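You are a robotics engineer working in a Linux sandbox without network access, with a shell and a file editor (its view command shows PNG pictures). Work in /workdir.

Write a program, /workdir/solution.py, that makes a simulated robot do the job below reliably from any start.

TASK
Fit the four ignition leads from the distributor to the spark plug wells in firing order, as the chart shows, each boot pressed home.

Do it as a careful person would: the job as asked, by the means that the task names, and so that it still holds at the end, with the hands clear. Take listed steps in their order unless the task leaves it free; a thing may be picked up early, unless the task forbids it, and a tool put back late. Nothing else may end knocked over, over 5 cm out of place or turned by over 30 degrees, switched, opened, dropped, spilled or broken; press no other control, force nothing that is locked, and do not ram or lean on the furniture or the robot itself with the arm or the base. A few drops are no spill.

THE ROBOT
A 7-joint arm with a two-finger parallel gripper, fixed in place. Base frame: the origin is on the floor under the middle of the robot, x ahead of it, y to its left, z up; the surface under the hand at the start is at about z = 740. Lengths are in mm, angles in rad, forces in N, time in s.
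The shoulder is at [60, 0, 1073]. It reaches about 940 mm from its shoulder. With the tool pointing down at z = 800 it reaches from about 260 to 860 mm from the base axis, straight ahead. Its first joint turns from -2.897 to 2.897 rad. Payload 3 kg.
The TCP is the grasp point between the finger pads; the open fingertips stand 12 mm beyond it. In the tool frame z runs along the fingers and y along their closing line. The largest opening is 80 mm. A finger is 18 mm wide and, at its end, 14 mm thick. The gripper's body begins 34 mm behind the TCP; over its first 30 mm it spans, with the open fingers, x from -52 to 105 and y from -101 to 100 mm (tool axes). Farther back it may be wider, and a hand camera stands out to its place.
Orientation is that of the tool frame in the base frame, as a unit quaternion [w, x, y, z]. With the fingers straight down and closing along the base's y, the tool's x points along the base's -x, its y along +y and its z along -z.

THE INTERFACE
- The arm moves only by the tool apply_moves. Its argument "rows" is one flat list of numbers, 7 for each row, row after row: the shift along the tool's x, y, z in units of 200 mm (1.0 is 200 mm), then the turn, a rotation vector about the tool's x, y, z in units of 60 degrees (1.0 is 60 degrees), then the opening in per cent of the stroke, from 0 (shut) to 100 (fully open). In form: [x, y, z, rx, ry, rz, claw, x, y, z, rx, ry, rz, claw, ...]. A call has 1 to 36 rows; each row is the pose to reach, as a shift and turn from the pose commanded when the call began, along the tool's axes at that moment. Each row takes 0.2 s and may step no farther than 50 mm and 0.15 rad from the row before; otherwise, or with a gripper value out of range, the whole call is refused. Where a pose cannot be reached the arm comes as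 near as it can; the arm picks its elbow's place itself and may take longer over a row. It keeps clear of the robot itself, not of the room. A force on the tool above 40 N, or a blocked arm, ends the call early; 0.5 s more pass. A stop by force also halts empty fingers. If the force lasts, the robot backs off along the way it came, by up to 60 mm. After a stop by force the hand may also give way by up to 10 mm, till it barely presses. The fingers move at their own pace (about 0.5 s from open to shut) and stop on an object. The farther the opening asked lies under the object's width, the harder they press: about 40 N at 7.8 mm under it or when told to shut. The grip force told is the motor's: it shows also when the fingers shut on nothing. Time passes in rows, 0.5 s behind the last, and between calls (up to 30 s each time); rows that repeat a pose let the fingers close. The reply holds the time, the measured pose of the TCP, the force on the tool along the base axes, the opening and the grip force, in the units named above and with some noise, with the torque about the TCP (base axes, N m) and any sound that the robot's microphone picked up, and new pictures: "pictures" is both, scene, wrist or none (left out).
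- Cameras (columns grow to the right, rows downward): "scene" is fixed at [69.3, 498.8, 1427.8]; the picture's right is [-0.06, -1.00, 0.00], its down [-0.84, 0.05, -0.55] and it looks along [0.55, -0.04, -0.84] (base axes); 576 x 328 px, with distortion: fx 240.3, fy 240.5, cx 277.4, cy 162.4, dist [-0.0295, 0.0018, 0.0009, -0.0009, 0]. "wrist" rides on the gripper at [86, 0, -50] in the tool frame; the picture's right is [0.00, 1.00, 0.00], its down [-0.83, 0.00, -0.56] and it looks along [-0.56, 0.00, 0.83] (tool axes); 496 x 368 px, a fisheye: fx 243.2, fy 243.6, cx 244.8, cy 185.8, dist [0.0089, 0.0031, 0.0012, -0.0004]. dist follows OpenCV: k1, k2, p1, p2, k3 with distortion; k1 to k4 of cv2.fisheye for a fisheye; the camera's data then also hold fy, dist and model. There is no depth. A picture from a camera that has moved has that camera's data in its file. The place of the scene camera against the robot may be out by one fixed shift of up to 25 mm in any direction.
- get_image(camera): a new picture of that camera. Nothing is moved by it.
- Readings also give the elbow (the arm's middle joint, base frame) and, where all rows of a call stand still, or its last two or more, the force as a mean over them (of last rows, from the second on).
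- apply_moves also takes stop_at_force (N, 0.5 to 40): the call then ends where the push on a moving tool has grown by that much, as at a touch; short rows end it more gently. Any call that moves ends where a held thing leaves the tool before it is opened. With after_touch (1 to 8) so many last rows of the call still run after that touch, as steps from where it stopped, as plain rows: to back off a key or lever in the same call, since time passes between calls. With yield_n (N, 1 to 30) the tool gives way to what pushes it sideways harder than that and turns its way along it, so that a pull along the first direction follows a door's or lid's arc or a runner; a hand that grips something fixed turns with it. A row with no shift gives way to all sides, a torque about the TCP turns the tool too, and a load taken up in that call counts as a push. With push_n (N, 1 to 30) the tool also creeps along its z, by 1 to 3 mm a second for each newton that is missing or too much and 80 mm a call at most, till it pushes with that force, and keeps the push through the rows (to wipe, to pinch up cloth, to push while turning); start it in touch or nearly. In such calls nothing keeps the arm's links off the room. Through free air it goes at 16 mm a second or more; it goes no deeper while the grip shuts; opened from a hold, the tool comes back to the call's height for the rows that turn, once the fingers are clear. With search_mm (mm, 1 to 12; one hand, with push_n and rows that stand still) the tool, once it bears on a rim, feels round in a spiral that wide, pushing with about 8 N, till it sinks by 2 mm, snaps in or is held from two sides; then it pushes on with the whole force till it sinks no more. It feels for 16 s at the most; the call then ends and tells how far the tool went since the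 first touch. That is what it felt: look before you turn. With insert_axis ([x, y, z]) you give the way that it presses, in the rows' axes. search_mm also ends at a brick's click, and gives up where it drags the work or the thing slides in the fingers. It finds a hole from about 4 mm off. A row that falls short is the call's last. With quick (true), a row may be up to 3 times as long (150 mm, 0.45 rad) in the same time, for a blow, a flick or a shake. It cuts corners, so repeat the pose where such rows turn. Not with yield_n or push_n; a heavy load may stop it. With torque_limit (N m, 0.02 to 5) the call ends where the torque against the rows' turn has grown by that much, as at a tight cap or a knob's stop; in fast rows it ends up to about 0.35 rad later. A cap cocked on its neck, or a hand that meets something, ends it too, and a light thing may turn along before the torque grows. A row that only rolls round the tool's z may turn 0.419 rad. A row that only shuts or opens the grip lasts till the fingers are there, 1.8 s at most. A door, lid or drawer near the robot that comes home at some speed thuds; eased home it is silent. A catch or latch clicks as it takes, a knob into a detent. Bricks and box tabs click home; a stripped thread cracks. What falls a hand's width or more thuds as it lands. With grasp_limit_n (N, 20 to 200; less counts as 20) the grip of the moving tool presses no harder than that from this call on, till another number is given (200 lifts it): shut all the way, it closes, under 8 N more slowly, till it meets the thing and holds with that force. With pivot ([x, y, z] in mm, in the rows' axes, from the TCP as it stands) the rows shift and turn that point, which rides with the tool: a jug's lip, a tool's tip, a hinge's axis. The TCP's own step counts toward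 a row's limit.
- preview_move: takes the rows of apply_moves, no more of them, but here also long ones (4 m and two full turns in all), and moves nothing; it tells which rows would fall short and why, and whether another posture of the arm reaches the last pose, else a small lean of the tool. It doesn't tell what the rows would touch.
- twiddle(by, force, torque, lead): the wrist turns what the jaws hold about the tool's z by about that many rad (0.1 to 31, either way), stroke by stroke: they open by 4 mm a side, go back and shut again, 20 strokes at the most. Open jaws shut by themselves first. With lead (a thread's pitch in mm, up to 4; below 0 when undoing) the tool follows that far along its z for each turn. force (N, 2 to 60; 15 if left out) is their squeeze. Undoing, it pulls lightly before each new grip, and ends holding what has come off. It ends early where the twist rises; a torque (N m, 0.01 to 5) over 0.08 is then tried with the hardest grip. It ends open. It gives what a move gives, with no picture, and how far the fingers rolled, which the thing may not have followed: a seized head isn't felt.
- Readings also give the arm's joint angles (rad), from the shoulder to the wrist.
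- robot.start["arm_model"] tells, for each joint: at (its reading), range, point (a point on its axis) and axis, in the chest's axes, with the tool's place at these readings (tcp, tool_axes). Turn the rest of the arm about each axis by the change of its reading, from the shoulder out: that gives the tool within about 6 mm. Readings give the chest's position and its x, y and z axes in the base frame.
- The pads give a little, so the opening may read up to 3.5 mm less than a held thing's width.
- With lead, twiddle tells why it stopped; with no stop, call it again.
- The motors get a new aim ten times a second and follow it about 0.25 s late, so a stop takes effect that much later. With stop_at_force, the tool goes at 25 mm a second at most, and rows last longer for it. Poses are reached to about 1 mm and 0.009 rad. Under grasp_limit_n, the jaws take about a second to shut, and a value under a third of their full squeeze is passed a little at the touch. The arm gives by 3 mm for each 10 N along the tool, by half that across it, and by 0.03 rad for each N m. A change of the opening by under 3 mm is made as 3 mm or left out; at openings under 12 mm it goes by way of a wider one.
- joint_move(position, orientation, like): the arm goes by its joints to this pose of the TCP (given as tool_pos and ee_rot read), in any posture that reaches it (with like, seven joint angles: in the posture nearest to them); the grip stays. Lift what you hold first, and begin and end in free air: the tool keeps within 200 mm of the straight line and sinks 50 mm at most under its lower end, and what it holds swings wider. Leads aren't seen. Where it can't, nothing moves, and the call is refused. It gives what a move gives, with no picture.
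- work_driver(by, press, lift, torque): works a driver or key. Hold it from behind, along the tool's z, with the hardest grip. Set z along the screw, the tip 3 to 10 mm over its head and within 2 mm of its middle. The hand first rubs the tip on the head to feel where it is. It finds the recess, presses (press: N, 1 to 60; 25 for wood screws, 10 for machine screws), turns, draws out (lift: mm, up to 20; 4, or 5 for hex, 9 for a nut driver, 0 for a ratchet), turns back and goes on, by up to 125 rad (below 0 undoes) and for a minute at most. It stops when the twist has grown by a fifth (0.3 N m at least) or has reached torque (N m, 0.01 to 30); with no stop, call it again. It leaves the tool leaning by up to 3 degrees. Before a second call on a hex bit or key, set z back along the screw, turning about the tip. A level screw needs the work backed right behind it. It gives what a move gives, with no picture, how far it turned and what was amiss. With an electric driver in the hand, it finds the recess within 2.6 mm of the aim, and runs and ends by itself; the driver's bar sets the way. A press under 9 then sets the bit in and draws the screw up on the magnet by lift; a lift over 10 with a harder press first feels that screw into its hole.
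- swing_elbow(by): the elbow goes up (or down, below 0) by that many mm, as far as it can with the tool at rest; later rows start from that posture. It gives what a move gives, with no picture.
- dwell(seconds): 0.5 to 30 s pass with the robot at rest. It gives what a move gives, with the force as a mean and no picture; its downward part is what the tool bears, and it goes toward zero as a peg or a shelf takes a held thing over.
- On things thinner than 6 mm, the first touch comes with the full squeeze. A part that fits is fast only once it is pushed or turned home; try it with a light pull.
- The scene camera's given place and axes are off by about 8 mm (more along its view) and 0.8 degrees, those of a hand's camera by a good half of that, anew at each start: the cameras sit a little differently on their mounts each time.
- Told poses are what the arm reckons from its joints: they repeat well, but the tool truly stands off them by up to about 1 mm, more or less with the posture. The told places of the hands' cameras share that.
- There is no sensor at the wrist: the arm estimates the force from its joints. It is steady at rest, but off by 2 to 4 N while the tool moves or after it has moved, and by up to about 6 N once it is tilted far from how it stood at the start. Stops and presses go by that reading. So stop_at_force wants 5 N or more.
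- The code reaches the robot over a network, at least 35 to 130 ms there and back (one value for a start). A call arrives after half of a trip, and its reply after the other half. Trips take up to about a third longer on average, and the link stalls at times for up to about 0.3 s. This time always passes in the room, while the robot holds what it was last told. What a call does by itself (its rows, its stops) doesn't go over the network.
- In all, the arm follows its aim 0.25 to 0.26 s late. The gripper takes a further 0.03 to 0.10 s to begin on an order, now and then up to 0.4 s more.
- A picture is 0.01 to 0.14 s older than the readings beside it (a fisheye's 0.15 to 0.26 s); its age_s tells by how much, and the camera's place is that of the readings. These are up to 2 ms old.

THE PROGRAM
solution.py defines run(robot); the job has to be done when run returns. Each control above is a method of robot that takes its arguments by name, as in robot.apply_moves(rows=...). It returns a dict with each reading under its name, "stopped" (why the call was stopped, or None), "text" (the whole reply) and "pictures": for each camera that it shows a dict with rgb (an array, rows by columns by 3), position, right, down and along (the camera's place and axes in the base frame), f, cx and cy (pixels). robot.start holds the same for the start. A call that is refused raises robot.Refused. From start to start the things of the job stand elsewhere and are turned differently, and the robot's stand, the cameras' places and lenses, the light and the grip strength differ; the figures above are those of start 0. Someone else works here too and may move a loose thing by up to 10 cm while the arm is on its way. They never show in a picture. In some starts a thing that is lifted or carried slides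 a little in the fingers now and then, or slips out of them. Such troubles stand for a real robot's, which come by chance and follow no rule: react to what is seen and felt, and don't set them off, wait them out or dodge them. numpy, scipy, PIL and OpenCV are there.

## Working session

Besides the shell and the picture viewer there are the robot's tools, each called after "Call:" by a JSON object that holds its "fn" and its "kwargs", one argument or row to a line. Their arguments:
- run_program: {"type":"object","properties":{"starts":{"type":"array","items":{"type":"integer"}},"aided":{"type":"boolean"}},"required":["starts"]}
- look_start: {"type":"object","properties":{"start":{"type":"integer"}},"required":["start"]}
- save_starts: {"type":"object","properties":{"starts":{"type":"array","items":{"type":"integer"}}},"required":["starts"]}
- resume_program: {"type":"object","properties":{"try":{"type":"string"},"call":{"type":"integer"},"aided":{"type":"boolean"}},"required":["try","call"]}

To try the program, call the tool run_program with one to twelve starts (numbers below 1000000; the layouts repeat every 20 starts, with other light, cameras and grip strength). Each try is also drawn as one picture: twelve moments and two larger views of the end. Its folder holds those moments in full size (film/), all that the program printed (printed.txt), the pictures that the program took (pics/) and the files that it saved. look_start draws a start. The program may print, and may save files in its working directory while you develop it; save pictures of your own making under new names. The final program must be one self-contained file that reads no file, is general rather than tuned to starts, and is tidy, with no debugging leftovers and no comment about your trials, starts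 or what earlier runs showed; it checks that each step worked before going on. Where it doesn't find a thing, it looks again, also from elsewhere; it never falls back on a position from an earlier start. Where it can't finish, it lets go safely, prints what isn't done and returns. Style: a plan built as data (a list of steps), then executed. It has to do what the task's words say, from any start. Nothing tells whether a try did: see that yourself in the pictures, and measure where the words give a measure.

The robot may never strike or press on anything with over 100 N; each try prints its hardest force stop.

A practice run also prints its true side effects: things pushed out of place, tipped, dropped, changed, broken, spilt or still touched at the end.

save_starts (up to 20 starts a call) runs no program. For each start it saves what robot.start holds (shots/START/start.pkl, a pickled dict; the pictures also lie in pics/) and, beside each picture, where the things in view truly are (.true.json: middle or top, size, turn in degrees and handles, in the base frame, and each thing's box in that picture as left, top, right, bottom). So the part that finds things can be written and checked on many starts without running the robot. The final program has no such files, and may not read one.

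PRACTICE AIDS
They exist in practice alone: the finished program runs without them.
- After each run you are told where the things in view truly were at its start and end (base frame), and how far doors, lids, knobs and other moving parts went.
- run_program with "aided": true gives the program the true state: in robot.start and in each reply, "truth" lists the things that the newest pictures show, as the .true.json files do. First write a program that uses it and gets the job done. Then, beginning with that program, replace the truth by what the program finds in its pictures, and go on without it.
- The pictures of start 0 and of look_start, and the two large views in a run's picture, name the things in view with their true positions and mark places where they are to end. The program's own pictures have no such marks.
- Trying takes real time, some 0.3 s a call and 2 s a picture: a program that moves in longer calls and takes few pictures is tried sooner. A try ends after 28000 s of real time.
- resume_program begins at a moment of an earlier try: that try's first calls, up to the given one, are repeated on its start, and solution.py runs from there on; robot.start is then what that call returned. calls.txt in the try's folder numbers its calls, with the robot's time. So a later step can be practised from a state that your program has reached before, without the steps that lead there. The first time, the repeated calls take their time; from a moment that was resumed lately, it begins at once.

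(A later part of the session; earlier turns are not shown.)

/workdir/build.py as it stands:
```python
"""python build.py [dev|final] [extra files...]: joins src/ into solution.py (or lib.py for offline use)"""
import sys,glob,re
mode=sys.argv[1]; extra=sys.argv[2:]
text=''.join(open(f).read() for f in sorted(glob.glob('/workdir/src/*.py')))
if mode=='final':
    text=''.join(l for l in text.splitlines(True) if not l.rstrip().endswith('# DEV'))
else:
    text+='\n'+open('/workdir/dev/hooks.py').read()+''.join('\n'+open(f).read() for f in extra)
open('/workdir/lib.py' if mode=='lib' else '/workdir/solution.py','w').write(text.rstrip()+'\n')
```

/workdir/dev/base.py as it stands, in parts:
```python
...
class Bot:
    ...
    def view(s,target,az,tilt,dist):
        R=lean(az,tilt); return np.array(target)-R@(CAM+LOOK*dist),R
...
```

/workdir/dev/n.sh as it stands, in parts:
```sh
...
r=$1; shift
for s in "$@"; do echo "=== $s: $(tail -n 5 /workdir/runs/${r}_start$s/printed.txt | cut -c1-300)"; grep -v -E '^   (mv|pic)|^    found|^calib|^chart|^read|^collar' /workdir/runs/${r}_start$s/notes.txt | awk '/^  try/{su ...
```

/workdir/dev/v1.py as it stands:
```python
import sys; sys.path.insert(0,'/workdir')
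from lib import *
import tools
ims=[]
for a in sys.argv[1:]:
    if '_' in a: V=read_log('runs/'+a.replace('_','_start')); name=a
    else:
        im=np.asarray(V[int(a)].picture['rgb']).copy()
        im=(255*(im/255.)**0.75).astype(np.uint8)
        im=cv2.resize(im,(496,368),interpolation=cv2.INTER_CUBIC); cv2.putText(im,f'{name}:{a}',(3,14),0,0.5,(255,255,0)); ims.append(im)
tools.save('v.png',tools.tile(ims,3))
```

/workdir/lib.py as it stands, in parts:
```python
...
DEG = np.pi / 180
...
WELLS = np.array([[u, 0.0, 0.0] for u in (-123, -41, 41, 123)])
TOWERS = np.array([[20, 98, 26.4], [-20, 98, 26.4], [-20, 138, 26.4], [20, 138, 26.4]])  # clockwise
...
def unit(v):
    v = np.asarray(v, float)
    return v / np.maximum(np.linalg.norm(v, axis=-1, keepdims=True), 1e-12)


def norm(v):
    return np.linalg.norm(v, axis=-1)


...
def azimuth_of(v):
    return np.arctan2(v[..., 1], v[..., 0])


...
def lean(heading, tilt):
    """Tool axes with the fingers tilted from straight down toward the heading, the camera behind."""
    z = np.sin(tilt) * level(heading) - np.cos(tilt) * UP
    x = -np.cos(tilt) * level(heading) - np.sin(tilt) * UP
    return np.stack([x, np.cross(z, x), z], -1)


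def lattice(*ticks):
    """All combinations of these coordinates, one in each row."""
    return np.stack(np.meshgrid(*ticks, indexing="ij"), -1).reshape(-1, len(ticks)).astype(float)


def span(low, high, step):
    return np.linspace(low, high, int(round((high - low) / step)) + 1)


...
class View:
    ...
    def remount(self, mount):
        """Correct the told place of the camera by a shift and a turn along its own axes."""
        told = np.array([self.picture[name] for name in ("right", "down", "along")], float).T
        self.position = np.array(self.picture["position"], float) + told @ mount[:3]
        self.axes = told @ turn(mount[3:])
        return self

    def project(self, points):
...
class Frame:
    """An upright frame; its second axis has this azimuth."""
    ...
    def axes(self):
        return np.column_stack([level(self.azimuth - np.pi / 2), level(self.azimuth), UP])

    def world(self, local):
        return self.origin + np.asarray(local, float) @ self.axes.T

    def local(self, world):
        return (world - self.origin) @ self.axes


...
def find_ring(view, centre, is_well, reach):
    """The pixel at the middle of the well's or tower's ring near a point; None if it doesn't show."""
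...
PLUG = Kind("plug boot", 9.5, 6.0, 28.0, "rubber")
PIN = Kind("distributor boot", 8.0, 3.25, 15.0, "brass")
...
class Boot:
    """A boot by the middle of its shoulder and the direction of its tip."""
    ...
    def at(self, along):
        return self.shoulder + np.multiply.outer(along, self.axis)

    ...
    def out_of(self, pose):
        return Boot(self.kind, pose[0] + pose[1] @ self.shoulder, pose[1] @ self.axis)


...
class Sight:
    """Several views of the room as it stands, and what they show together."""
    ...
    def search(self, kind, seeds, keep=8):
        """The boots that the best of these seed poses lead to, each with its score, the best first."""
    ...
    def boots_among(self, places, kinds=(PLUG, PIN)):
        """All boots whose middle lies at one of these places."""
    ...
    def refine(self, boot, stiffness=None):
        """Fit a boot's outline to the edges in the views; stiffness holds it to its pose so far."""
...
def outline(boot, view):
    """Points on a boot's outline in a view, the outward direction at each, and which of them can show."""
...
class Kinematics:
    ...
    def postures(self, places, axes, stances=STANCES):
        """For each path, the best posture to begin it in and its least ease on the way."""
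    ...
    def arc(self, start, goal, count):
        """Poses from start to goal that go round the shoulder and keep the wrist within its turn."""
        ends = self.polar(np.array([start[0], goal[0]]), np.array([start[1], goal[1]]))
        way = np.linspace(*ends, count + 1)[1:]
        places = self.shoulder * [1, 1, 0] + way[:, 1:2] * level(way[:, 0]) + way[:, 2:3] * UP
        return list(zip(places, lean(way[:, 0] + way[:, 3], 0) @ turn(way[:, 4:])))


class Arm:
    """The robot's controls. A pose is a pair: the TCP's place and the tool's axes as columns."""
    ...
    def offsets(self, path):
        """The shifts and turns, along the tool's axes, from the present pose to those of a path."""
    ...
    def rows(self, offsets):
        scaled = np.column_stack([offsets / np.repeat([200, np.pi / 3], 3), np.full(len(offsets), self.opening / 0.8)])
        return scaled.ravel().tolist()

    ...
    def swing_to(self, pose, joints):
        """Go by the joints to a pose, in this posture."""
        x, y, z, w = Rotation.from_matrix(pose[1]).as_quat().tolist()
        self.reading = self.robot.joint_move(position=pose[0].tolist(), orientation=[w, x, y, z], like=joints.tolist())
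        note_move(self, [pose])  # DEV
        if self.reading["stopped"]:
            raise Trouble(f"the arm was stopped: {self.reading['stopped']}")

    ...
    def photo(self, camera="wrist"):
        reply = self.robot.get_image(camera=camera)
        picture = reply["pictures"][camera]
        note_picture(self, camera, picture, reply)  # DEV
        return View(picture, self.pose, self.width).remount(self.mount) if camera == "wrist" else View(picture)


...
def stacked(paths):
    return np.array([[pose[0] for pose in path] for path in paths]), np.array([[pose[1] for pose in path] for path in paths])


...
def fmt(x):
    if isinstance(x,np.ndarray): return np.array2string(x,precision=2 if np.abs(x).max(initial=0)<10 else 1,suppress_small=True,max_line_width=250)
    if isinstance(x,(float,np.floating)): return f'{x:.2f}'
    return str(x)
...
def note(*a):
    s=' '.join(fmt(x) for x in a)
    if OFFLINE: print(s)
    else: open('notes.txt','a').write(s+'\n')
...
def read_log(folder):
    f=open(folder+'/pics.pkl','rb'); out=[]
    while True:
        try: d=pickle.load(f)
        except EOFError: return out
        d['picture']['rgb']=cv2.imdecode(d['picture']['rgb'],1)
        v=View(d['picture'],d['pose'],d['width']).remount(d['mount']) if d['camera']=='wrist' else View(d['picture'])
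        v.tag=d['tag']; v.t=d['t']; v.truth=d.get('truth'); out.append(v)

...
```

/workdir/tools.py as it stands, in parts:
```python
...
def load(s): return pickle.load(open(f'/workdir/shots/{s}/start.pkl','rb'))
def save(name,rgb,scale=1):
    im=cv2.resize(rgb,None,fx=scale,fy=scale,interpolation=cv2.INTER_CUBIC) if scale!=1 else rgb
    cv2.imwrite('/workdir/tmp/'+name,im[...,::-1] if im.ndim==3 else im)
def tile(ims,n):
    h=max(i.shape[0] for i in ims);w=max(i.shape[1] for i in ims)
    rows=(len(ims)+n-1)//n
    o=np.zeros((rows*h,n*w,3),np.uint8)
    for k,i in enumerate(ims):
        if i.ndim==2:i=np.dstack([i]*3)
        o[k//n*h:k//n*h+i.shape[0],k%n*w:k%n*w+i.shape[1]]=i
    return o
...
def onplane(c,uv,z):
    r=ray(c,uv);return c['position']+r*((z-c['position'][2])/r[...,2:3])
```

View /workdir/tmp/v.png

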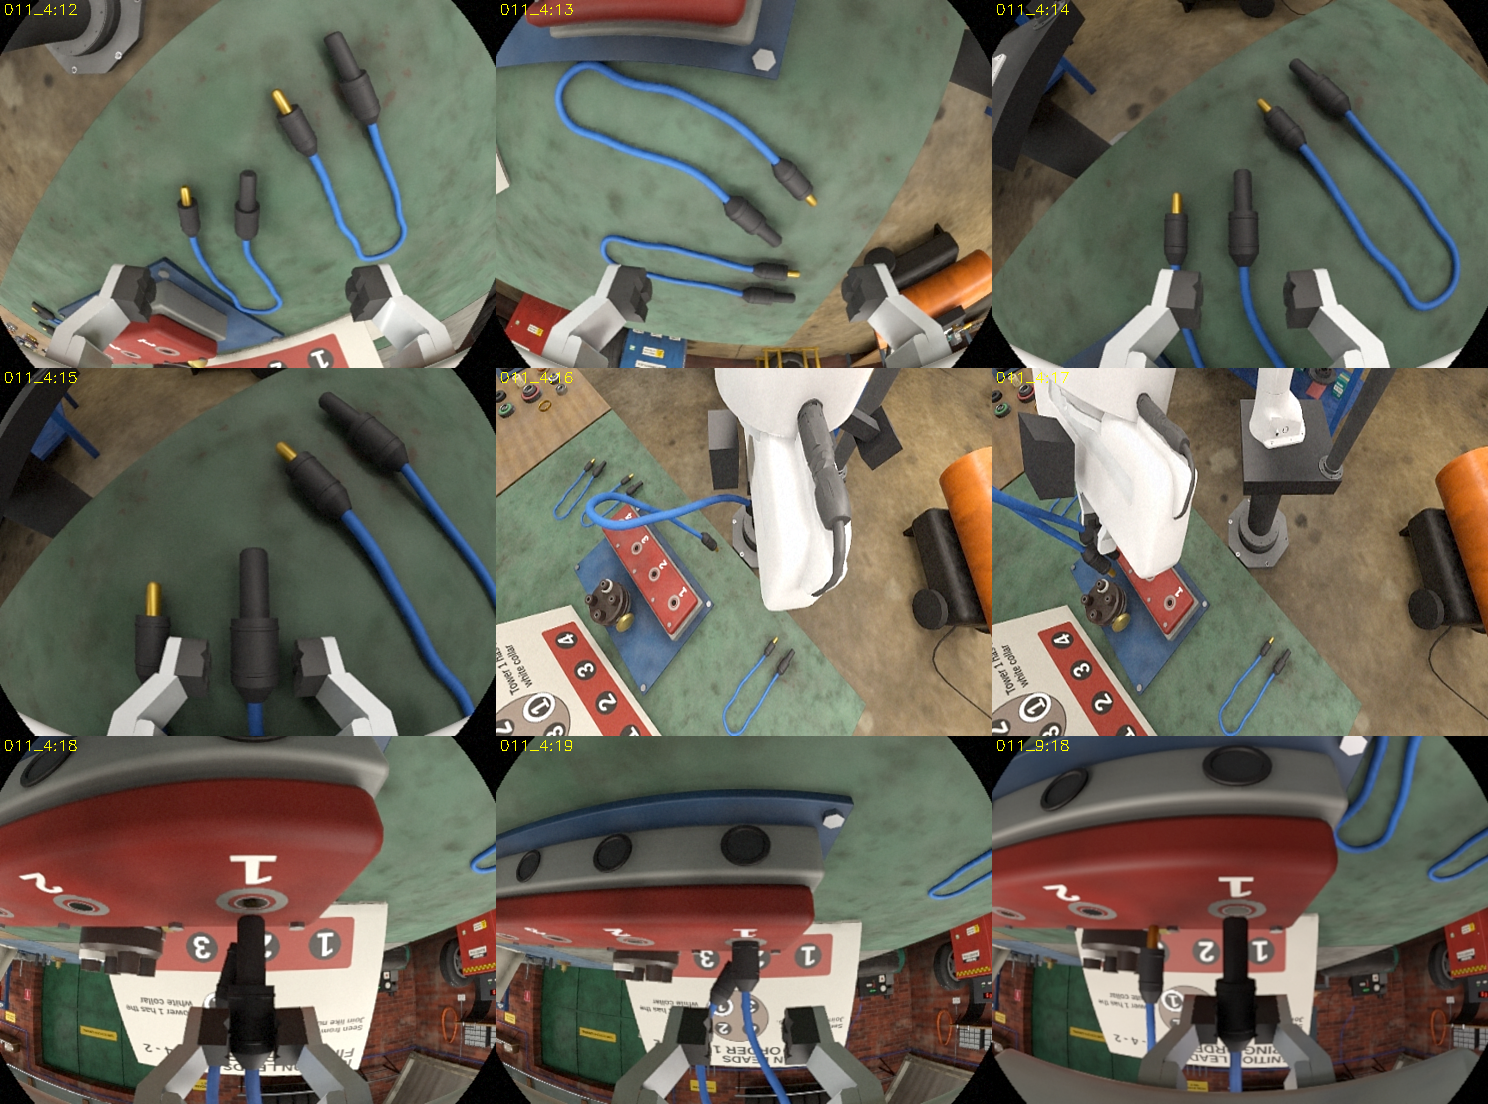

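```bash
cd /workdir && grep -h calibrate runs/011_start*/notes.txt; grep -A3 "pic 13" runs/011_start4/notes.txt | cut -c1-150; cat > dev/t22.py <<'E'
import sys; sys.path.insert(0,'/workdir')
from lib import *
import tools
for s in range(20):
    S=tools.load(s); c=S['pictures']['scene']; print(s,np.round(c['position']),np.round(c['along'],2),end=' | ')
print()
V=read_log('runs/011_start4'); c=V[17].picture
c={k:(np.array(v) if isinstance(v,list) else v) for k,v in c.items()}
print(tools.onplane(c,[392.5,88],740), tools.onplane(c,[333,62],740))
ims=[tools.load(s)['pictures']['scene']['rgb'] for s in (0,2,9,13)]
V8=read_log('runs/011_start8')
ims+=[V8[-1].picture['rgb'],V8[-2].picture['rgb']]
tools.save('v.png',tools.tile([np.asarray(i) for i in ims],2))
E
python dev/t22.py
```

```text
calibrate 42 rms 0.22 max 0.65 mount [-4.6  -3.59 -2.97  0.91 -0.63  0.53] z [349.8 364.  809.1]
calibrate 36 rms 0.28 max 0.75 mount [-4.25  0.62  9.71  1.31 -0.84 -0.2 ] z [456.4 469.8 810.2]
calibrate 49 rms 0.31 max 1.00 mount [-2.72  1.99  4.7   0.55 -0.   -1.04] z [350.1 363.7 810.2]
calibrate 52 rms 0.20 max 0.53 mount [-1.47 -1.49 -8.51  0.52  1.73  0.52] z [ 434.5 -279.2  809.4]
   pic 13 wrist seat_plug1
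    found plug boot [-294.   -84.1  -57.7] [-0.6 -0.8 -0. ] 0.89
    found plug boot [-399.1 -122.6  -61.5] [-0.   -1.    0.03] 0.86
    found plug boot [-242.8  -92.3  -58.4] [-0.54 -0.83  0.15] 0.53
0 [  69.  499. 1428.] [ 0.55 -0.04 -0.84] | 1 [ 390.  638. 1426.] [-0.28 -0.34 -0.9 ] | 2 [  50.  631. 1428.] [-0.   -0.54 -0.84] | 3 [  67.  500. 1266.] [ 0.49 -0.01 -0.87] | 4 [ 220.  636. 1265.] [-0.   -0.4  -0.92] | 5 [ 228.  639. 1425.] [ 0.23 -0.31 -0.92] | 6 [ 240.  484. 1274.] [ 0.57 -0.46 -0.68] | 7 [  59.  634. 1427.] [ 0.25 -0.45 -0.86] | 8 [ 395.  632. 1268.] [-0.15 -0.52 -0.84] | 9 [ 215. -631. 1428.] [-0.14  0.53 -0.84] | 10 [ 392.  635. 1266.] [-0.21 -0.43 -0.88] | 11 [ 417. -478. 1435.] [ 0.48  0.62 -0.62] | 12 [ 217.  641. 1423.] [-0.08 -0.25 -0.97] | 13 [  66. -625. 1438.] [ 0.45  0.7  -0.55] | 14 [ 235.  506. 1266.] [ 0.43  0.18 -0.88] | 15 [ 232.  495. 1424.] [ 0.33 -0.15 -0.93] | 16 [ 391.  648. 1423.] [-0.26 -0.05 -0.96] | 17 [  71.  507. 1270.] [ 0.6   0.2  -0.78] | 18 [ 410. -628. 1432.] [ 0.27  0.63 -0.73] | 19 [ 236. -474. 1440.] [ 0.46  0.74 -0.49] | 
[-156.76323803  150.48244795  740.        ] [ 22.68611791  35.26439499 740.        ]
```

View /workdir/tmp/v.png

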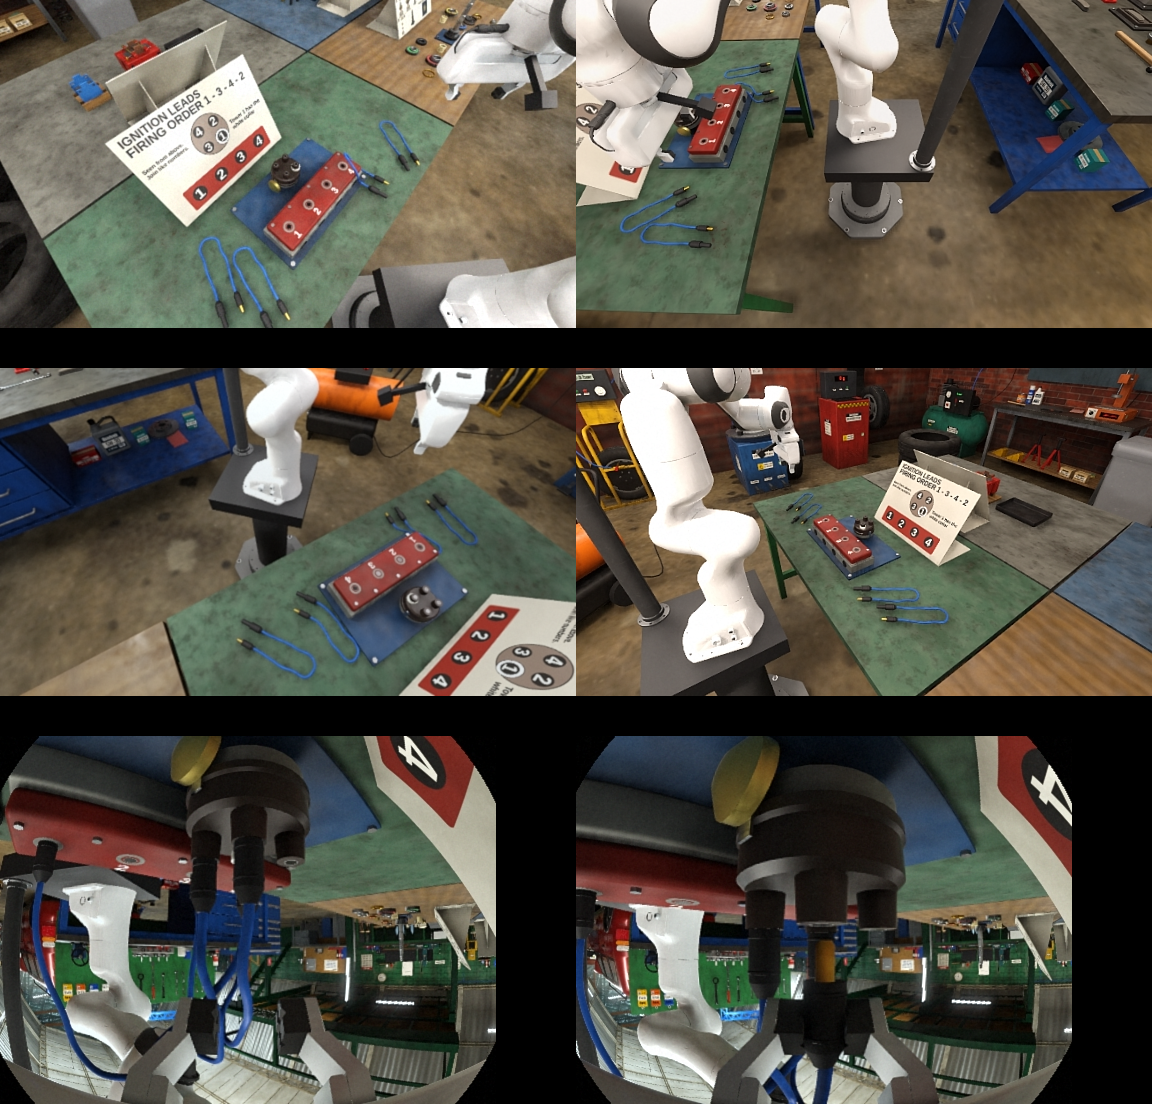

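```bash
cd /workdir && cat > dev/x_mast.py <<'E'
def run(robot):
    arm=Arm(robot); K=arm.kinematics
    cam=np.array(robot.start['pictures']['scene']['position'])
    for target in (cam-[0,0,100],cam-[0,0,200],(cam+[-157,150*np.sign(cam[1]),cam[2]])/2-[0,0,150]):
        path=K.arc(arm.pose,(target,lean(azimuth_of(target-K.shoulder),0)),20)
        r=robot.preview_move(rows=arm.rows(arm.offsets(path)[1:])); note('preview',target,r['text'][:400])
    for place,head in (([450,100,1200],100),([550,250,1300],120)):
        pose=(np.array(place,float),lean(np.float64(head*DEG),60*DEG))
        j,e=K.postures(*stacked([[pose]])); note(e)
        arm.swing_to(pose,j[0]); arm.photo()
E
python build.py dev dev/x_mast.py
```

```text
(no output)
```

Call:
{"fn": "run_program", "kwargs": {
  "starts": [8],
  "aided": true
}}

```text
start 8: the program ran to its end; ended at 7 s after 7 calls; force stops 0; side effects: none; picture: runs/012_start8/film.png
truly, at the start (base frame, mm): ignition lead middle [114.0, 622.0, 744.0]; spark plug boot middle [18.0, 558.0, 749.0], turned -45.0 degrees; distributor boot middle [55.0, 530.0, 748.0], turned -45.0 degrees; ignition lead middle [194.0, 525.0, 744.0]; spark plug boot middle [92.0, 472.0, 749.0], turned -51.0 degrees; distributor boot middle [126.0, 440.0, 748.0], turned -51.0 degrees; ignition lead middle [671.0, 233.0, 744.0]; spark plug boot middle [555.0, 233.0, 749.0], turned -78.0 degrees; distributor boot middle [571.0, 189.0, 748.0], turned -78.0 degrees; ignition lead middle [658.0, 48.0, 744.0]; spark plug boot middle [546.0, 21.0, 749.0], turned -65.0 degrees; distributor boot middle [572.0, -18.0, 748.0], turned -65.0 degrees; firing order chart middle [515.0, 658.0, 873.0], turned -55.0 degrees
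truly, at the end (base frame, mm): ignition lead middle [114.0, 622.0, 744.0]; spark plug boot middle [18.0, 558.0, 749.0], turned -45.0 degrees; distributor boot middle [55.0, 530.0, 748.0], turned -45.0 degrees; ignition lead middle [194.0, 525.0, 744.0]; spark plug boot middle [92.0, 472.0, 749.0], turned -51.0 degrees; distributor boot middle [126.0, 440.0, 748.0], turned -51.0 degrees; ignition lead middle [671.0, 233.0, 744.0]; spark plug boot middle [555.0, 233.0, 749.0], turned -78.0 degrees; distributor boot middle [571.0, 189.0, 748.0], turned -78.0 degrees; ignition lead middle [658.0, 48.0, 744.0]; spark plug boot middle [546.0, 21.0, 749.0], turned -65.0 degrees; distributor boot middle [572.0, -18.0, 748.0], turned -65.0 degrees
```

```bash
cd /workdir && cat runs/012_start8/notes.txt | cut -c1-450; python dev/v1.py 012_8 0 1
```

```text
preview [ 394.6  631.7 1167.6] every row is in reach
preview [ 394.6  631.7 1067.6] every row is in reach
preview [ 118.8  390.9 1117.6] every row is in reach
[0.5]
   mv 5.20 [ 450.  100. 1200.] err [ 0.  -0.1  0.5] F [-3.1  2.5  0.2] w 80.00 q [ 0.04 -0.39 -0.2   2.32  0.9   1.63 -2.03]  
   pic 0 wrist 
[0.5]
   mv 7.20 [ 550.  250. 1300.] err [-0.4  0.4  0.3] F [-1.9  2.   2. ] w 80.00 q [ 0.21  0.1  -0.09  1.56  0.99  1.87 -1.86]  
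   pic 1 wrist 
```

View /workdir/tmp/v.png

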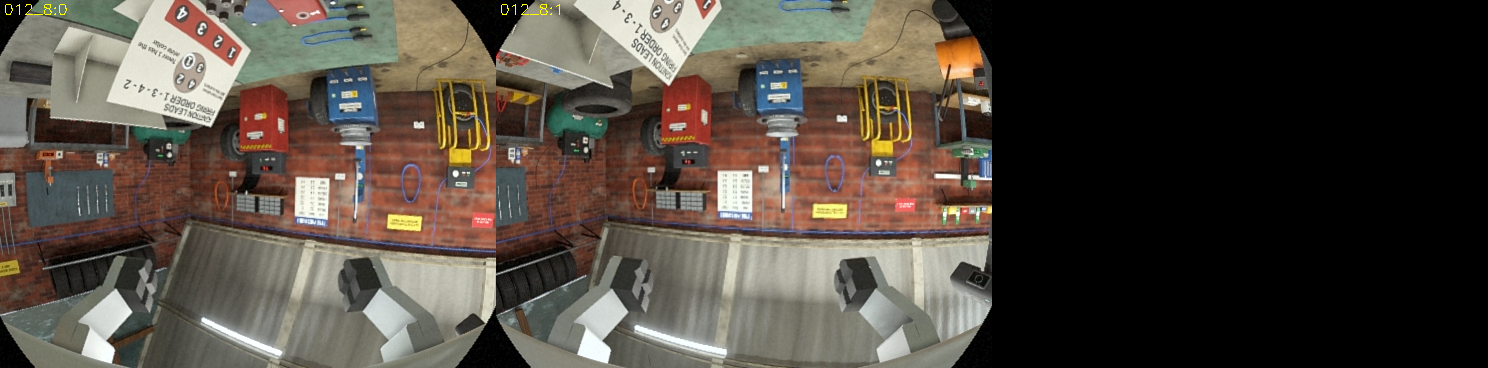

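```bash
cd /workdir && cat > dev/common.py <<'E'
import sys; sys.path.insert(0,'/workdir')
from lib import *
import lib,tools,pickle,glob,time
def states(folder):
    f=open(folder+'/state.pkl','rb'); out=[]
    while True:
        try: out.append(pickle.load(f))
        except EOFError: return out
def get(name):
    folder='/workdir/runs/'+name.replace('_','_start'); V=read_log(folder); S=states(folder)
    for v in V:
        if v.tool is not None: v.remount(S[0]['mount'])
    return V,S,Frame(*S[0]['engine'])
def quiet(): lib.note=lambda *a:None
def truth_of(views,boot):
    T=[t for v in views if v.truth for t in v.truth if ('spark' if boot.kind is PLUG else 'distributor') in t['name']]
    c=boot.at(-3 if boot.kind is PLUG else -9.5); t=min(T,key=lambda t:norm(c-t['centre']))
    return c-t['centre'],t
def draw(view,boots,scale=4,size=60,gamma=0.6,lines=()):
    c=view.project(boots[0].at(-5)); im=np.asarray(view.picture['rgb'])
    M=np.array([[scale,0,scale*(size-c[0])],[0,scale,scale*(size-c[1])]]); o=cv2.warpAffine(im,M,(2*size*scale,)*2,flags=cv2.INTER_CUBIC)
    o=(255*(o/255.)**gamma).astype(np.uint8)
    for b,col in zip(boots,((255,255,0),(0,255,255),(255,0,255),(0,255,0))*4):
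        P,_,u=outline(b,view)
        for p in view.project(P[u>0])@M[:,:2].T+M[:,2]: cv2.circle(o,tuple(np.round(p).astype(int)),1,col,-1)
    for l in lines:
        for p in view.project(l)@M[:,:2].T+M[:,2]: cv2.circle(o,tuple(np.round(p).astype(int)),1,(255,255,255),-1)
    return o
E
cat > dev/t23.py <<'E'
from common import *
V,S,E=get('011_4'); quiet()
mid=np.array([192,620,749.])
for idx in ([12,13],[12,14],[13,14],[12,13,14],[12,13,14,15],[7,8],[7,8,12,13]):
    s=Sight([V[i] for i in idx],E); s.laid_flat=lambda b:b
    B=s.boots_among(mid+lattice(span(-130,130,5),span(-130,130,5),(0,8)))
    print(idx,[(b.kind.name[0],fmt(truth_of(V[:16],b)[0]),round(b.axis[2]/DEG)) for b in sorted(B,key=lambda b:b.shoulder[0])])
for i in range(2,16): print(i,fmt(E.local(V[i].position).round()),fmt(V[i].axes[:,2]@E.axes),end=';')
E
cd dev; python t23.py
```

```text
[12, 13] [('p', '[ 1.74 -0.56  1.73]', 0), ('d', '[ 2.33 -0.23 -0.89]', -6), ('p', '[ 2.81 -0.87  3.75]', -1), ('d', '[2.   0.25 2.62]', -1)]
[12, 14] [('p', '[ 1.79 -0.51  1.57]', 0), ('d', '[ 1.73 -1.08  0.96]', 1), ('p', '[ 49.6 -16.8  -0.2]', 3), ('p', '[ 1.63 -0.69 -1.34]', 3), ('d', '[-1.34  0.2   3.44]', -52), ('p', '[ 34.8 -44.8 -10. ]', -54)]
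[13, 14] [('p', '[ 1.98 -0.42  1.84]', 0), ('d', '[ 0.08  0.19 -0.  ]', 1), ('p', '[ 1.32 -0.11  2.02]', 0), ('d', '[1.18 1.09 1.53]', 0)]
[12, 13, 14] [('p', '[ 1.82 -0.44  1.69]', 0), ('d', '[ 1.35 -0.47  0.96]', 2), ('p', '[ 1.34 -0.37  2.25]', 0), ('d', '[1.53 0.81 2.4 ]', 0)]
[12, 13, 14, 15] [('p', '[ 1.9  -0.41  1.55]', 0), ('d', '[ 1.34 -0.43  0.98]', 2), ('p', '[ 1.41 -0.34  2.07]', 0), ('d', '[1.45 0.19 2.35]', 1)]
[7, 8] [('p', '[ 1.1  -0.45  1.45]', 2), ('d', '[ 0.53 -0.27  0.36]', 0), ('p', '[ 0.76 -0.13  0.73]', 1), ('d', '[0.7  0.28 0.21]', 1)]
[7, 8, 12, 13] [('p', '[ 1.36 -0.37  1.43]', -1), ('d', '[ 1.19 -0.59  1.04]', 1), ('p', '[ 1.05 -0.31  1.69]', 1), ('d', '[1.08 0.24 1.48]', 0)]
2 [ -0.  -8. 321.] [-0.02  0.24 -0.97];3 [-83.   7. 202.] [ 0.38  0.13 -0.92];4 [  9. -41. 229.] [-0.   -0.11 -0.99];5 [ 93. -15. 177.] [-0.48  0.29 -0.83];6 [ 17.  59. 198.] [-0.12 -0.1  -0.99];7 [-179.  -35.  222.] [-0.49  0.26 -0.83];8 [-384.  -84.  212.] [-0.13  0.38 -0.91];9 [170. -41. 220.] [ 0.32  0.25 -0.91];10 [379. -89. 212.] [ 0.08  0.39 -0.92];11 [-69. -25. 194.] [-0.08  0.75 -0.66];12 [-358. -175.   82.] [ 0.33  0.45 -0.83];13 [-167.  -47.   82.] [-0.55 -0.1  -0.83];14 [-292.  -54.   92.] [-0.06 -0.29 -0.96];15 [-301.  -77.   37.] [-0.06 -0.29 -0.96];
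```

```bash
cd /workdir && cat > dev/t24.py <<'E'
from common import *
quiet()
for name in ('011_0','011_4','011_8','011_9'):
    V,S,engine=get(name); nominal=np.concatenate([WELLS,TOWERS])
    for label,views in (('survey',V[2:11]),('all',[v for v in V[2:] if v.tool is not None])):
        sight=[(v,i,find_ring(v.remount(S[0]['mount']),engine.world(nominal[i]),i<4,3)) for v in views for i in range(8) if unit(v.position-engine.world(nominal[i]))[2]>0.5 and (v in V[:12] or i in(1,))]
        sight=[s for s in sight if s[2] is not None]
        F={id(v):np.array([v.picture['f'],v.picture['fy']]) for v in views}
        for free in (0,1):
            def mis(x):
                fr=Frame(engine.origin+x[6:9],engine.azimuth+x[9]/200); so=fr.world(nominal+x[11:].reshape(-1,3)); e=[]
                for v,i,p in sight:
                    v.focal=F[id(v)]*(1+free*x[10]/100); e.append(v.remount(x[:6]/[1,1,1,200,200,200]).project(so[i])-p)
                return np.concatenate(e+[x[:6]/20,x[8:9]/3,x[10:11]/10,x[11:]/1.5])
            r=least_squares(mis,np.zeros(35),loss='soft_l1',f_scale=.6); C=np.linalg.inv(r.jac.T@r.jac); rms=np.sqrt(np.mean(r.fun[:2*len(sight)]**2))
            print(name,label,free,len(sight),f'{rms:.2f}',fmt(r.x[:6]),'z',fmt(engine.origin[2]+r.x[8]),'f%',fmt(r.x[10]),'sd',fmt(np.sqrt(np.diag(C))[[0,1,2,8,10]]*rms),'span',fmt(r.x[11+9]-r.x[11]))
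E
cd dev; python t24.py
```

```text
011_0 survey 0 42 0.23 [-4.65 -3.49 -2.82  1.   -0.6   0.58] z 808.94 f% 0.00 sd [0.19 0.26 0.23 0.21 2.32] span -0.03
011_0 survey 1 42 0.23 [-4.7  -3.46 -3.71  1.02 -0.56  0.6 ] z 808.93 f% 0.30 sd [0.2  0.26 0.68 0.21 0.22] span 0.09
011_0 all 0 50 0.25 [-4.54 -3.5  -3.44  0.93 -0.7   0.54] z 809.24 f% -0.00 sd [0.2  0.24 0.17 0.21 2.52] span -0.13
011_0 all 1 50 0.25 [-4.6  -3.41 -4.59  1.   -0.64  0.56] z 809.17 f% 0.43 sd [0.2  0.25 0.58 0.2  0.21] span 0.02
011_4 survey 0 38 0.30 [-4.37  0.68  9.78  1.4  -0.76 -0.22] z 810.20 f% 0.00 sd [0.26 0.34 0.33 0.34 3.03] span -0.22
011_4 survey 1 38 0.28 [-4.46  0.81  7.55  1.47 -0.67 -0.17] z 810.14 f% 0.82 sd [0.24 0.32 0.75 0.31 0.25] span 0.03
011_4 all 0 46 0.29 [-4.53  0.34  9.46  1.07 -0.63 -0.23] z 810.32 f% 0.00 sd [0.24 0.28 0.2  0.27 2.91] span -0.26
011_4 all 1 46 0.27 [-4.88  0.54  7.03  1.21 -0.32 -0.24] z 810.22 f% 1.04 sd [0.22 0.26 0.57 0.25 0.23] span -0.26
011_8 survey 0 50 0.32 [-2.63  2.02  4.75  0.55 -0.09 -1.05] z 810.24 f% -0.00 sd [0.21 0.27 0.27 0.3  3.23] span 0.04
011_8 survey 1 50 0.32 [-2.68  1.94  5.62  0.49 -0.05 -1.03] z 810.24 f% -0.29 sd [0.21 0.28 0.72 0.29 0.23] span -0.03
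011_8 all 0 67 0.38 [-3.16  1.61  4.21  0.13  0.36 -0.84] z 810.68 f% -0.00 sd [0.18 0.22 0.24 0.31 3.75] span 0.07
011_8 all 1 67 0.37 [-3.24  1.54  5.03  0.08  0.43 -0.83] z 810.72 f% -0.31 sd [0.19 0.22 0.68 0.3  0.24] span 0.00
011_9 survey 0 50 0.21 [-1.48 -1.42 -8.54  0.55  1.73  0.51] z 809.50 f% 0.00 sd [0.13 0.2  0.16 0.19 2.07] span -0.08
011_9 survey 1 50 0.20 [-1.53 -1.59 -7.38  0.42  1.78  0.51] z 809.56 f% -0.40 sd [0.12 0.19 0.44 0.18 0.14] span -0.21
011_9 all 0 54 0.21 [-1.57 -1.47 -8.51  0.51  1.81  0.47] z 809.41 f% 0.00 sd [0.12 0.2  0.12 0.17 2.08] span -0.06
011_9 all 1 54 0.20 [-1.61 -1.6  -7.66  0.4   1.85  0.47] z 809.49 f% -0.31 sd [0.12 0.2  0.4  0.17 0.14] span -0.16
```

```bash
cd /workdir && cat > dev/t25.py <<'E'
from common import *
import re
quiet(); ims=[]
for name in ('010_0','010_9','011_0','011_4','011_8','011_9'):
    V,S,E=get(name); L=open('/workdir/runs/'+name.replace('_','_start')+'/notes.txt').read().split('\n')
    for n,l in enumerate(L):
        m=re.search(r'alpha ([-\d.]+) \[(.*?)\]',l)
        if m: al=float(m[1])*DEG; sh=np.array(m[2].split(),float)
        if 'truth held' in l:
            v=V[int(L[n-1].split()[1])]; kind=PLUG if 'plug' in v.tag else PIN
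            held=Boot(kind,sh,np.array([np.sin(al),0,np.cos(al)])); b=held.out_of(v.tool)
            y=v.tool[1][:,1]; a=b.axis; f=np.cross(a,y)
            K=np.array([[*y*3,0,0,0],[0,0,0,*y*6],[*a*0.1,0,0,0],[*f*0.3,*(-f*0.3*7/25)],[0,0,0,*f*0.1],[0,0,0,*a]])
            r=Sight([v],E).refine(b,K)
            e0,t=truth_of([v],b); e1,_=truth_of([v],r)
            print(name,v.tag,'true tilt',t['tilt'],'est',fmt(np.arcsin(r.axis@f)/DEG),'err before f,y,a',fmt(e0@np.array([f,y,a]).T),'after',fmt(e1@np.array([f,y,a]).T),'tip moved',fmt((r.tip-b.tip)@np.array([f,y,a]).T))
            ims.append(draw(v,[r],scale=2,size=95))
tools.save('v.png',tools.tile(ims[:12],4))
E
cd dev; python t25.py
```

```text
010_0 seat_plug1 true tilt 1 est 1.87 err before f,y,a [-0.2  -0.46  1.64] after [-0.88  0.32  0.21] tip moved [ 0.33  0.92 -1.45]
010_9 seat_plug1 true tilt 4 est 1.95 err before f,y,a [ 0.76 -0.72  0.13] after [ 0.78 -0.51  0.39] tip moved [1.08 0.25 0.24]
011_0 seat_plug1 true tilt 1 est 11.95 err before f,y,a [ 1.05 -0.88  0.53] after [ 5.95 -0.51  6.14] tip moved [11.3  0.9  4.9]
011_0 seat_pin1 true tilt 0 est -3.09 err before f,y,a [-0.81  0.37  0.09] after [-1.67  0.16  0.26] tip moved [-2.18 -0.25  0.14]
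011_0 seat_plug3 true tilt 0 est 7.84 err before f,y,a [ 1.27 -0.03  0.21] after [ 5.24  0.58 -0.34] tip moved [ 8.2   0.73 -0.84]
011_4 seat_plug1 true tilt 1 est 3.75 err before f,y,a [-4.1  -0.34 -2.26] after [ 2.39 -0.58  1.26] tip moved [ 8.53 -0.29  3.45]
011_8 seat_plug1 true tilt 1 est 5.38 err before f,y,a [ 0.15 -0.09  0.49] after [-1.2   0.05  0.24] tip moved [ 1.56  0.16 -0.39]
011_8 seat_pin1 true tilt 1 est -17.57 err before f,y,a [-1.75  0.3  -0.9 ] after [-16.4   0.    3. ] tip moved [-22.1  -0.5   2.7]
011_8 seat_plug3 true tilt 1 est 1.49 err before f,y,a [ 0.82 -0.73  0.45] after [-2.57 -0.72  0.3 ] tip moved [-2.58  0.01 -0.16]
011_8 seat_pin3 true tilt 1 est -0.76 err before f,y,a [ 0.    0.06 -1.02] after [-1.14  0.56 -1.37] tip moved [-1.46  0.51 -0.35]
011_8 seat_plug4 true tilt 1 est 2.58 err before f,y,a [0.91 0.42 0.95] after [-0.36  0.62 -0.33] tip moved [ 0.12  0.28 -1.31]
011_8 seat_pin4 true tilt 1 est -52.18 err before f,y,a [ 0.4  -0.72 -1.6 ] after [-20.3  -0.8   6.1] tip moved [-40.1  -0.   -1.8]
011_9 seat_plug1 true tilt 14 est -2.27 err before f,y,a [ 4.01 -0.31 -0.28] after [ 1.87 -0.19  1.85] tip moved [-3.36  0.13  2.1 ]
```

View /workdir/tmp/v.png

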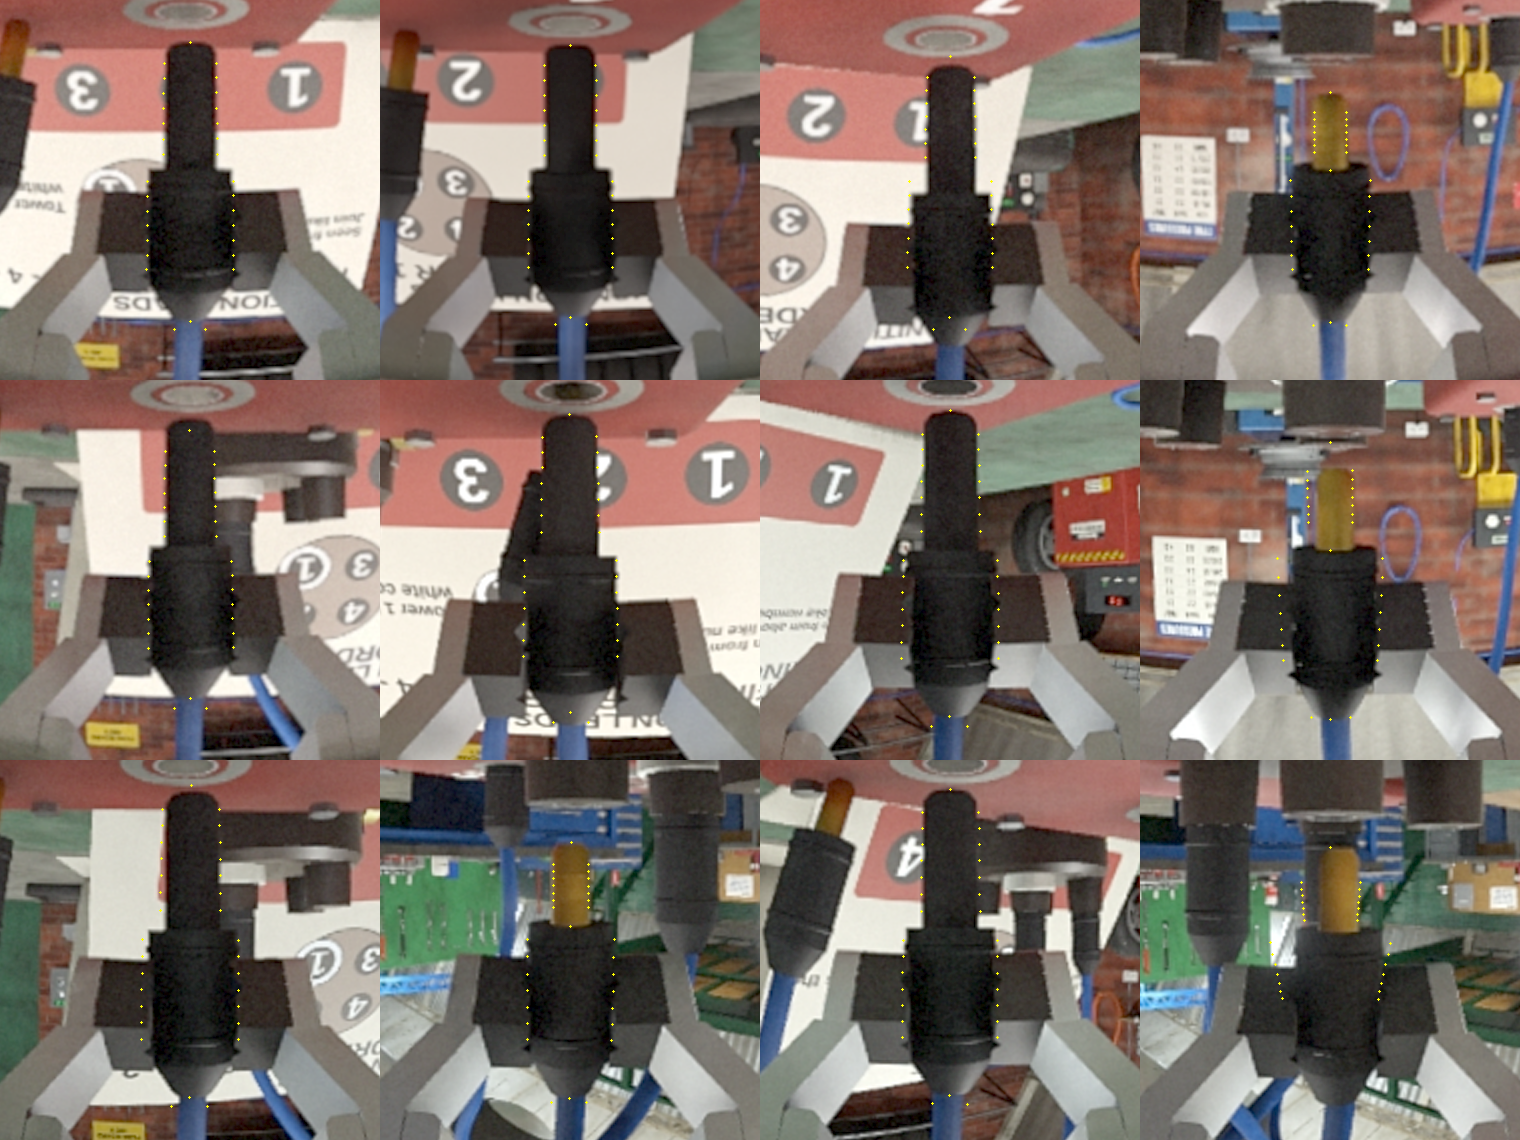

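```bash
cd /workdir && sed -n '/pic 15/,/try/p' runs/011_start9/notes.txt | cut -c1-170; cat > dev/t26.py <<'E'
from common import *
for name in ('011_9','011_0'):
  V,S,E=get(name)
  for i in (15,16,17,18):
    d=V[i]; pose=d.tool
    f=open('/workdir/runs/'+name.replace('_','_start')+'/pics.pkl','rb')
    for k in range(i+1): p=pickle.load(f)
    pose=p['pose']; t=min([t for t in d.truth if 'spark' in t['name']],key=lambda t:norm(pose[0]-t['centre']))
    print(i,fmt((t['centre']-pose[0])@pose[1]),'tool tilt',fmt(np.arccos(-pose[1][2,2])/DEG),{k:v for k,v in t.items() if k not in('name','centre','box')})
E
cd dev; python t26.py; head -c 600 ../runs/011_start9/calls.txt; ls ../runs/011_start9
```

```text
   pic 15 wrist seat_plug1
   mv 52.10 [ 120.6 -518.3  756.7] err [-0.9 -0.2  0.4] F [ 1.6 -1.   1.9] w 11.40 q [-1.1   0.75 -0.15  1.91 -0.69  1.12 -0.52]  
   mv 55.80 [ 119.4 -518.7 1089.4] err [ 0.43  0.88 -0.73] F [ 0.   0.9 -1.2] w 11.40 q [-1.24 -0.09 -0.21  2.13 -0.02  1.1  -1.24]  
   pic 16 scene seat_plug1
  hang ahead/left/up [  85.5  -41.6 -140.7] tilt 16
  move cost 2.12 alpha 40 [ 6.2  0.  20. ] [368, -38, 279] h-58 t[0, -2] -> [-123, -8, 20] h0 t[0, -40] q [ 0.14  0.64 -1.81  2.09  0.65  1.29 -0.08]
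   mv 58.50 [  99.3 -501.3  966.8] err [-0.09 -0.25  0.23] F [-0.9 -0.3  0.2] w 11.40 q [-0.58  0.27 -0.98  2.11  0.3   1.2  -0.66]  
   mv 60.70 [ 119.8 -517.8 1088.7] err [0.2 0.3 0.8] F [ 1.  -0.7  0.3] w 11.20 q [ 0.15  0.62 -1.81  2.1   0.63  1.28 -0.07]  
   mv 68.50 [ 510.1 -189.4 1088.7] err [ -58.5 -117.1    1.5] F [ 0.2 -0.4  0.8] w 11.20 q [ 1.23  1.   -1.96  2.48  1.1   0.83 -0.31]  
   mv 72.20 [ 510.1 -189.4 1088.7] err [ 0.22 -0.59  0.3 ] F [1.1 1.1 1.1] w 11.20 q [ 1.56  1.08 -1.91  2.58  1.3   0.66 -0.41]  
   pic 17 scene seat_plug1
  hang ahead/left/up [ 44.8 -55.6 -84. ] tilt 12
   mv 76.20 [ 515.7 -186.5  864.9] err [-0.66  0.19 -0.34] F [-0.1 -0.3 -0.5] w 16.40 q [ 1.25  1.16 -1.24  2.49  2.12  0.46 -0.81]  
   pic 18 wrist seat_plug1
  truth held est-true [ 2.61 -3.08  0.26] tilt 0.46 14 yaw -138.00
   mv 79.30 [ 515.7 -186.4  848.9] err [-0.19 -0.25  9.06] F [-0.5  0.7  0.6] w 17.70 q [ 1.25  1.19 -1.23  2.48  2.17  0.46 -0.83] stopped in row 11: the force on the to
  try [ 0.04 -0.31  1.06]
15 [ 4.9 -1.1 17.7] tool tilt 49.81 {'size': [19.0, 19.0, 62.0], 'yaw': -102.0, 'tilt': 90, 'foot_top_z': [740.0, 759.0]}
16 [ 5.8 -0.4 17.7] tool tilt 0.11 {'size': [19.0, 19.0, 62.0], 'yaw': -102.0, 'tilt': 40, 'foot_top_z': [1041.0, 1101.0]}
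17 [ 7.3  0.4 16.1] tool tilt 40.05 {'size': [19.0, 19.0, 62.0], 'yaw': -135.0, 'tilt': 10, 'foot_top_z': [1040.0, 1104.0]}
18 [ 7.5  0.3 15.3] tool tilt 39.76 {'size': [19.0, 19.0, 62.0], 'yaw': -138.0, 'tilt': 14, 'foot_top_z': [815.0, 880.0]}
15 [ 5.5  0.1 17.4] tool tilt 49.48 {'size': [19.0, 19.0, 62.0], 'yaw': -81.0, 'tilt': 90, 'foot_top_z': [740.0, 759.0]}
16 [ 5.8  0.6 16.5] tool tilt 0.36 {'size': [19.0, 19.0, 62.0], 'yaw': -80.0, 'tilt': 41, 'foot_top_z': [1042.0, 1102.0]}
17 [ 5.2 -0.  17.3] tool tilt 39.84 {'size': [19.0, 19.0, 62.0], 'yaw': -22.0, 'tilt': 1, 'foot_top_z': [1041.0, 1103.0]}
18 [ 5.3  0.9 16.7] tool tilt 40.29 {'size': [19.0, 19.0, 62.0], 'yaw': -22.0, 'tilt': 1, 'foot_top_z': [818.0, 880.0]}
1 0.1 s get_image
2 0.5 s get_image
3 3.5 s joint_move
4 3.7 s get_image
5 6.4 s joint_move
6 6.6 s get_image
7 9.0 s joint_move
8 9.1 s get_image
9 11.7 s joint_move
10 11.8 s get_image
11 13.8 s joint_move
12 13.9 s get_image
13 16.6 s joint_move
14 16.8 s get_image
15 19.0 s joint_move
16 19.1 s get_image
17 22.3 s joint_move
18 22.4 s get_image
19 24.6 s joint_move
20 24.7 s get_image
21 28.7 s joint_move
22 28.8 s get_image
23 38.4 s joint_move
24 38.5 s get_image
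25 43.0 s joint_move
26 43.2 s get_image
27 45.5 s apply_moves
28 47.4 s joint_move
29 47.6 s preview_move
30 47.7 s get_imagecalls.txt
film
film.png
notes.txt
pics
pics.pkl
printed.txt
solution.py
state.pkl
```

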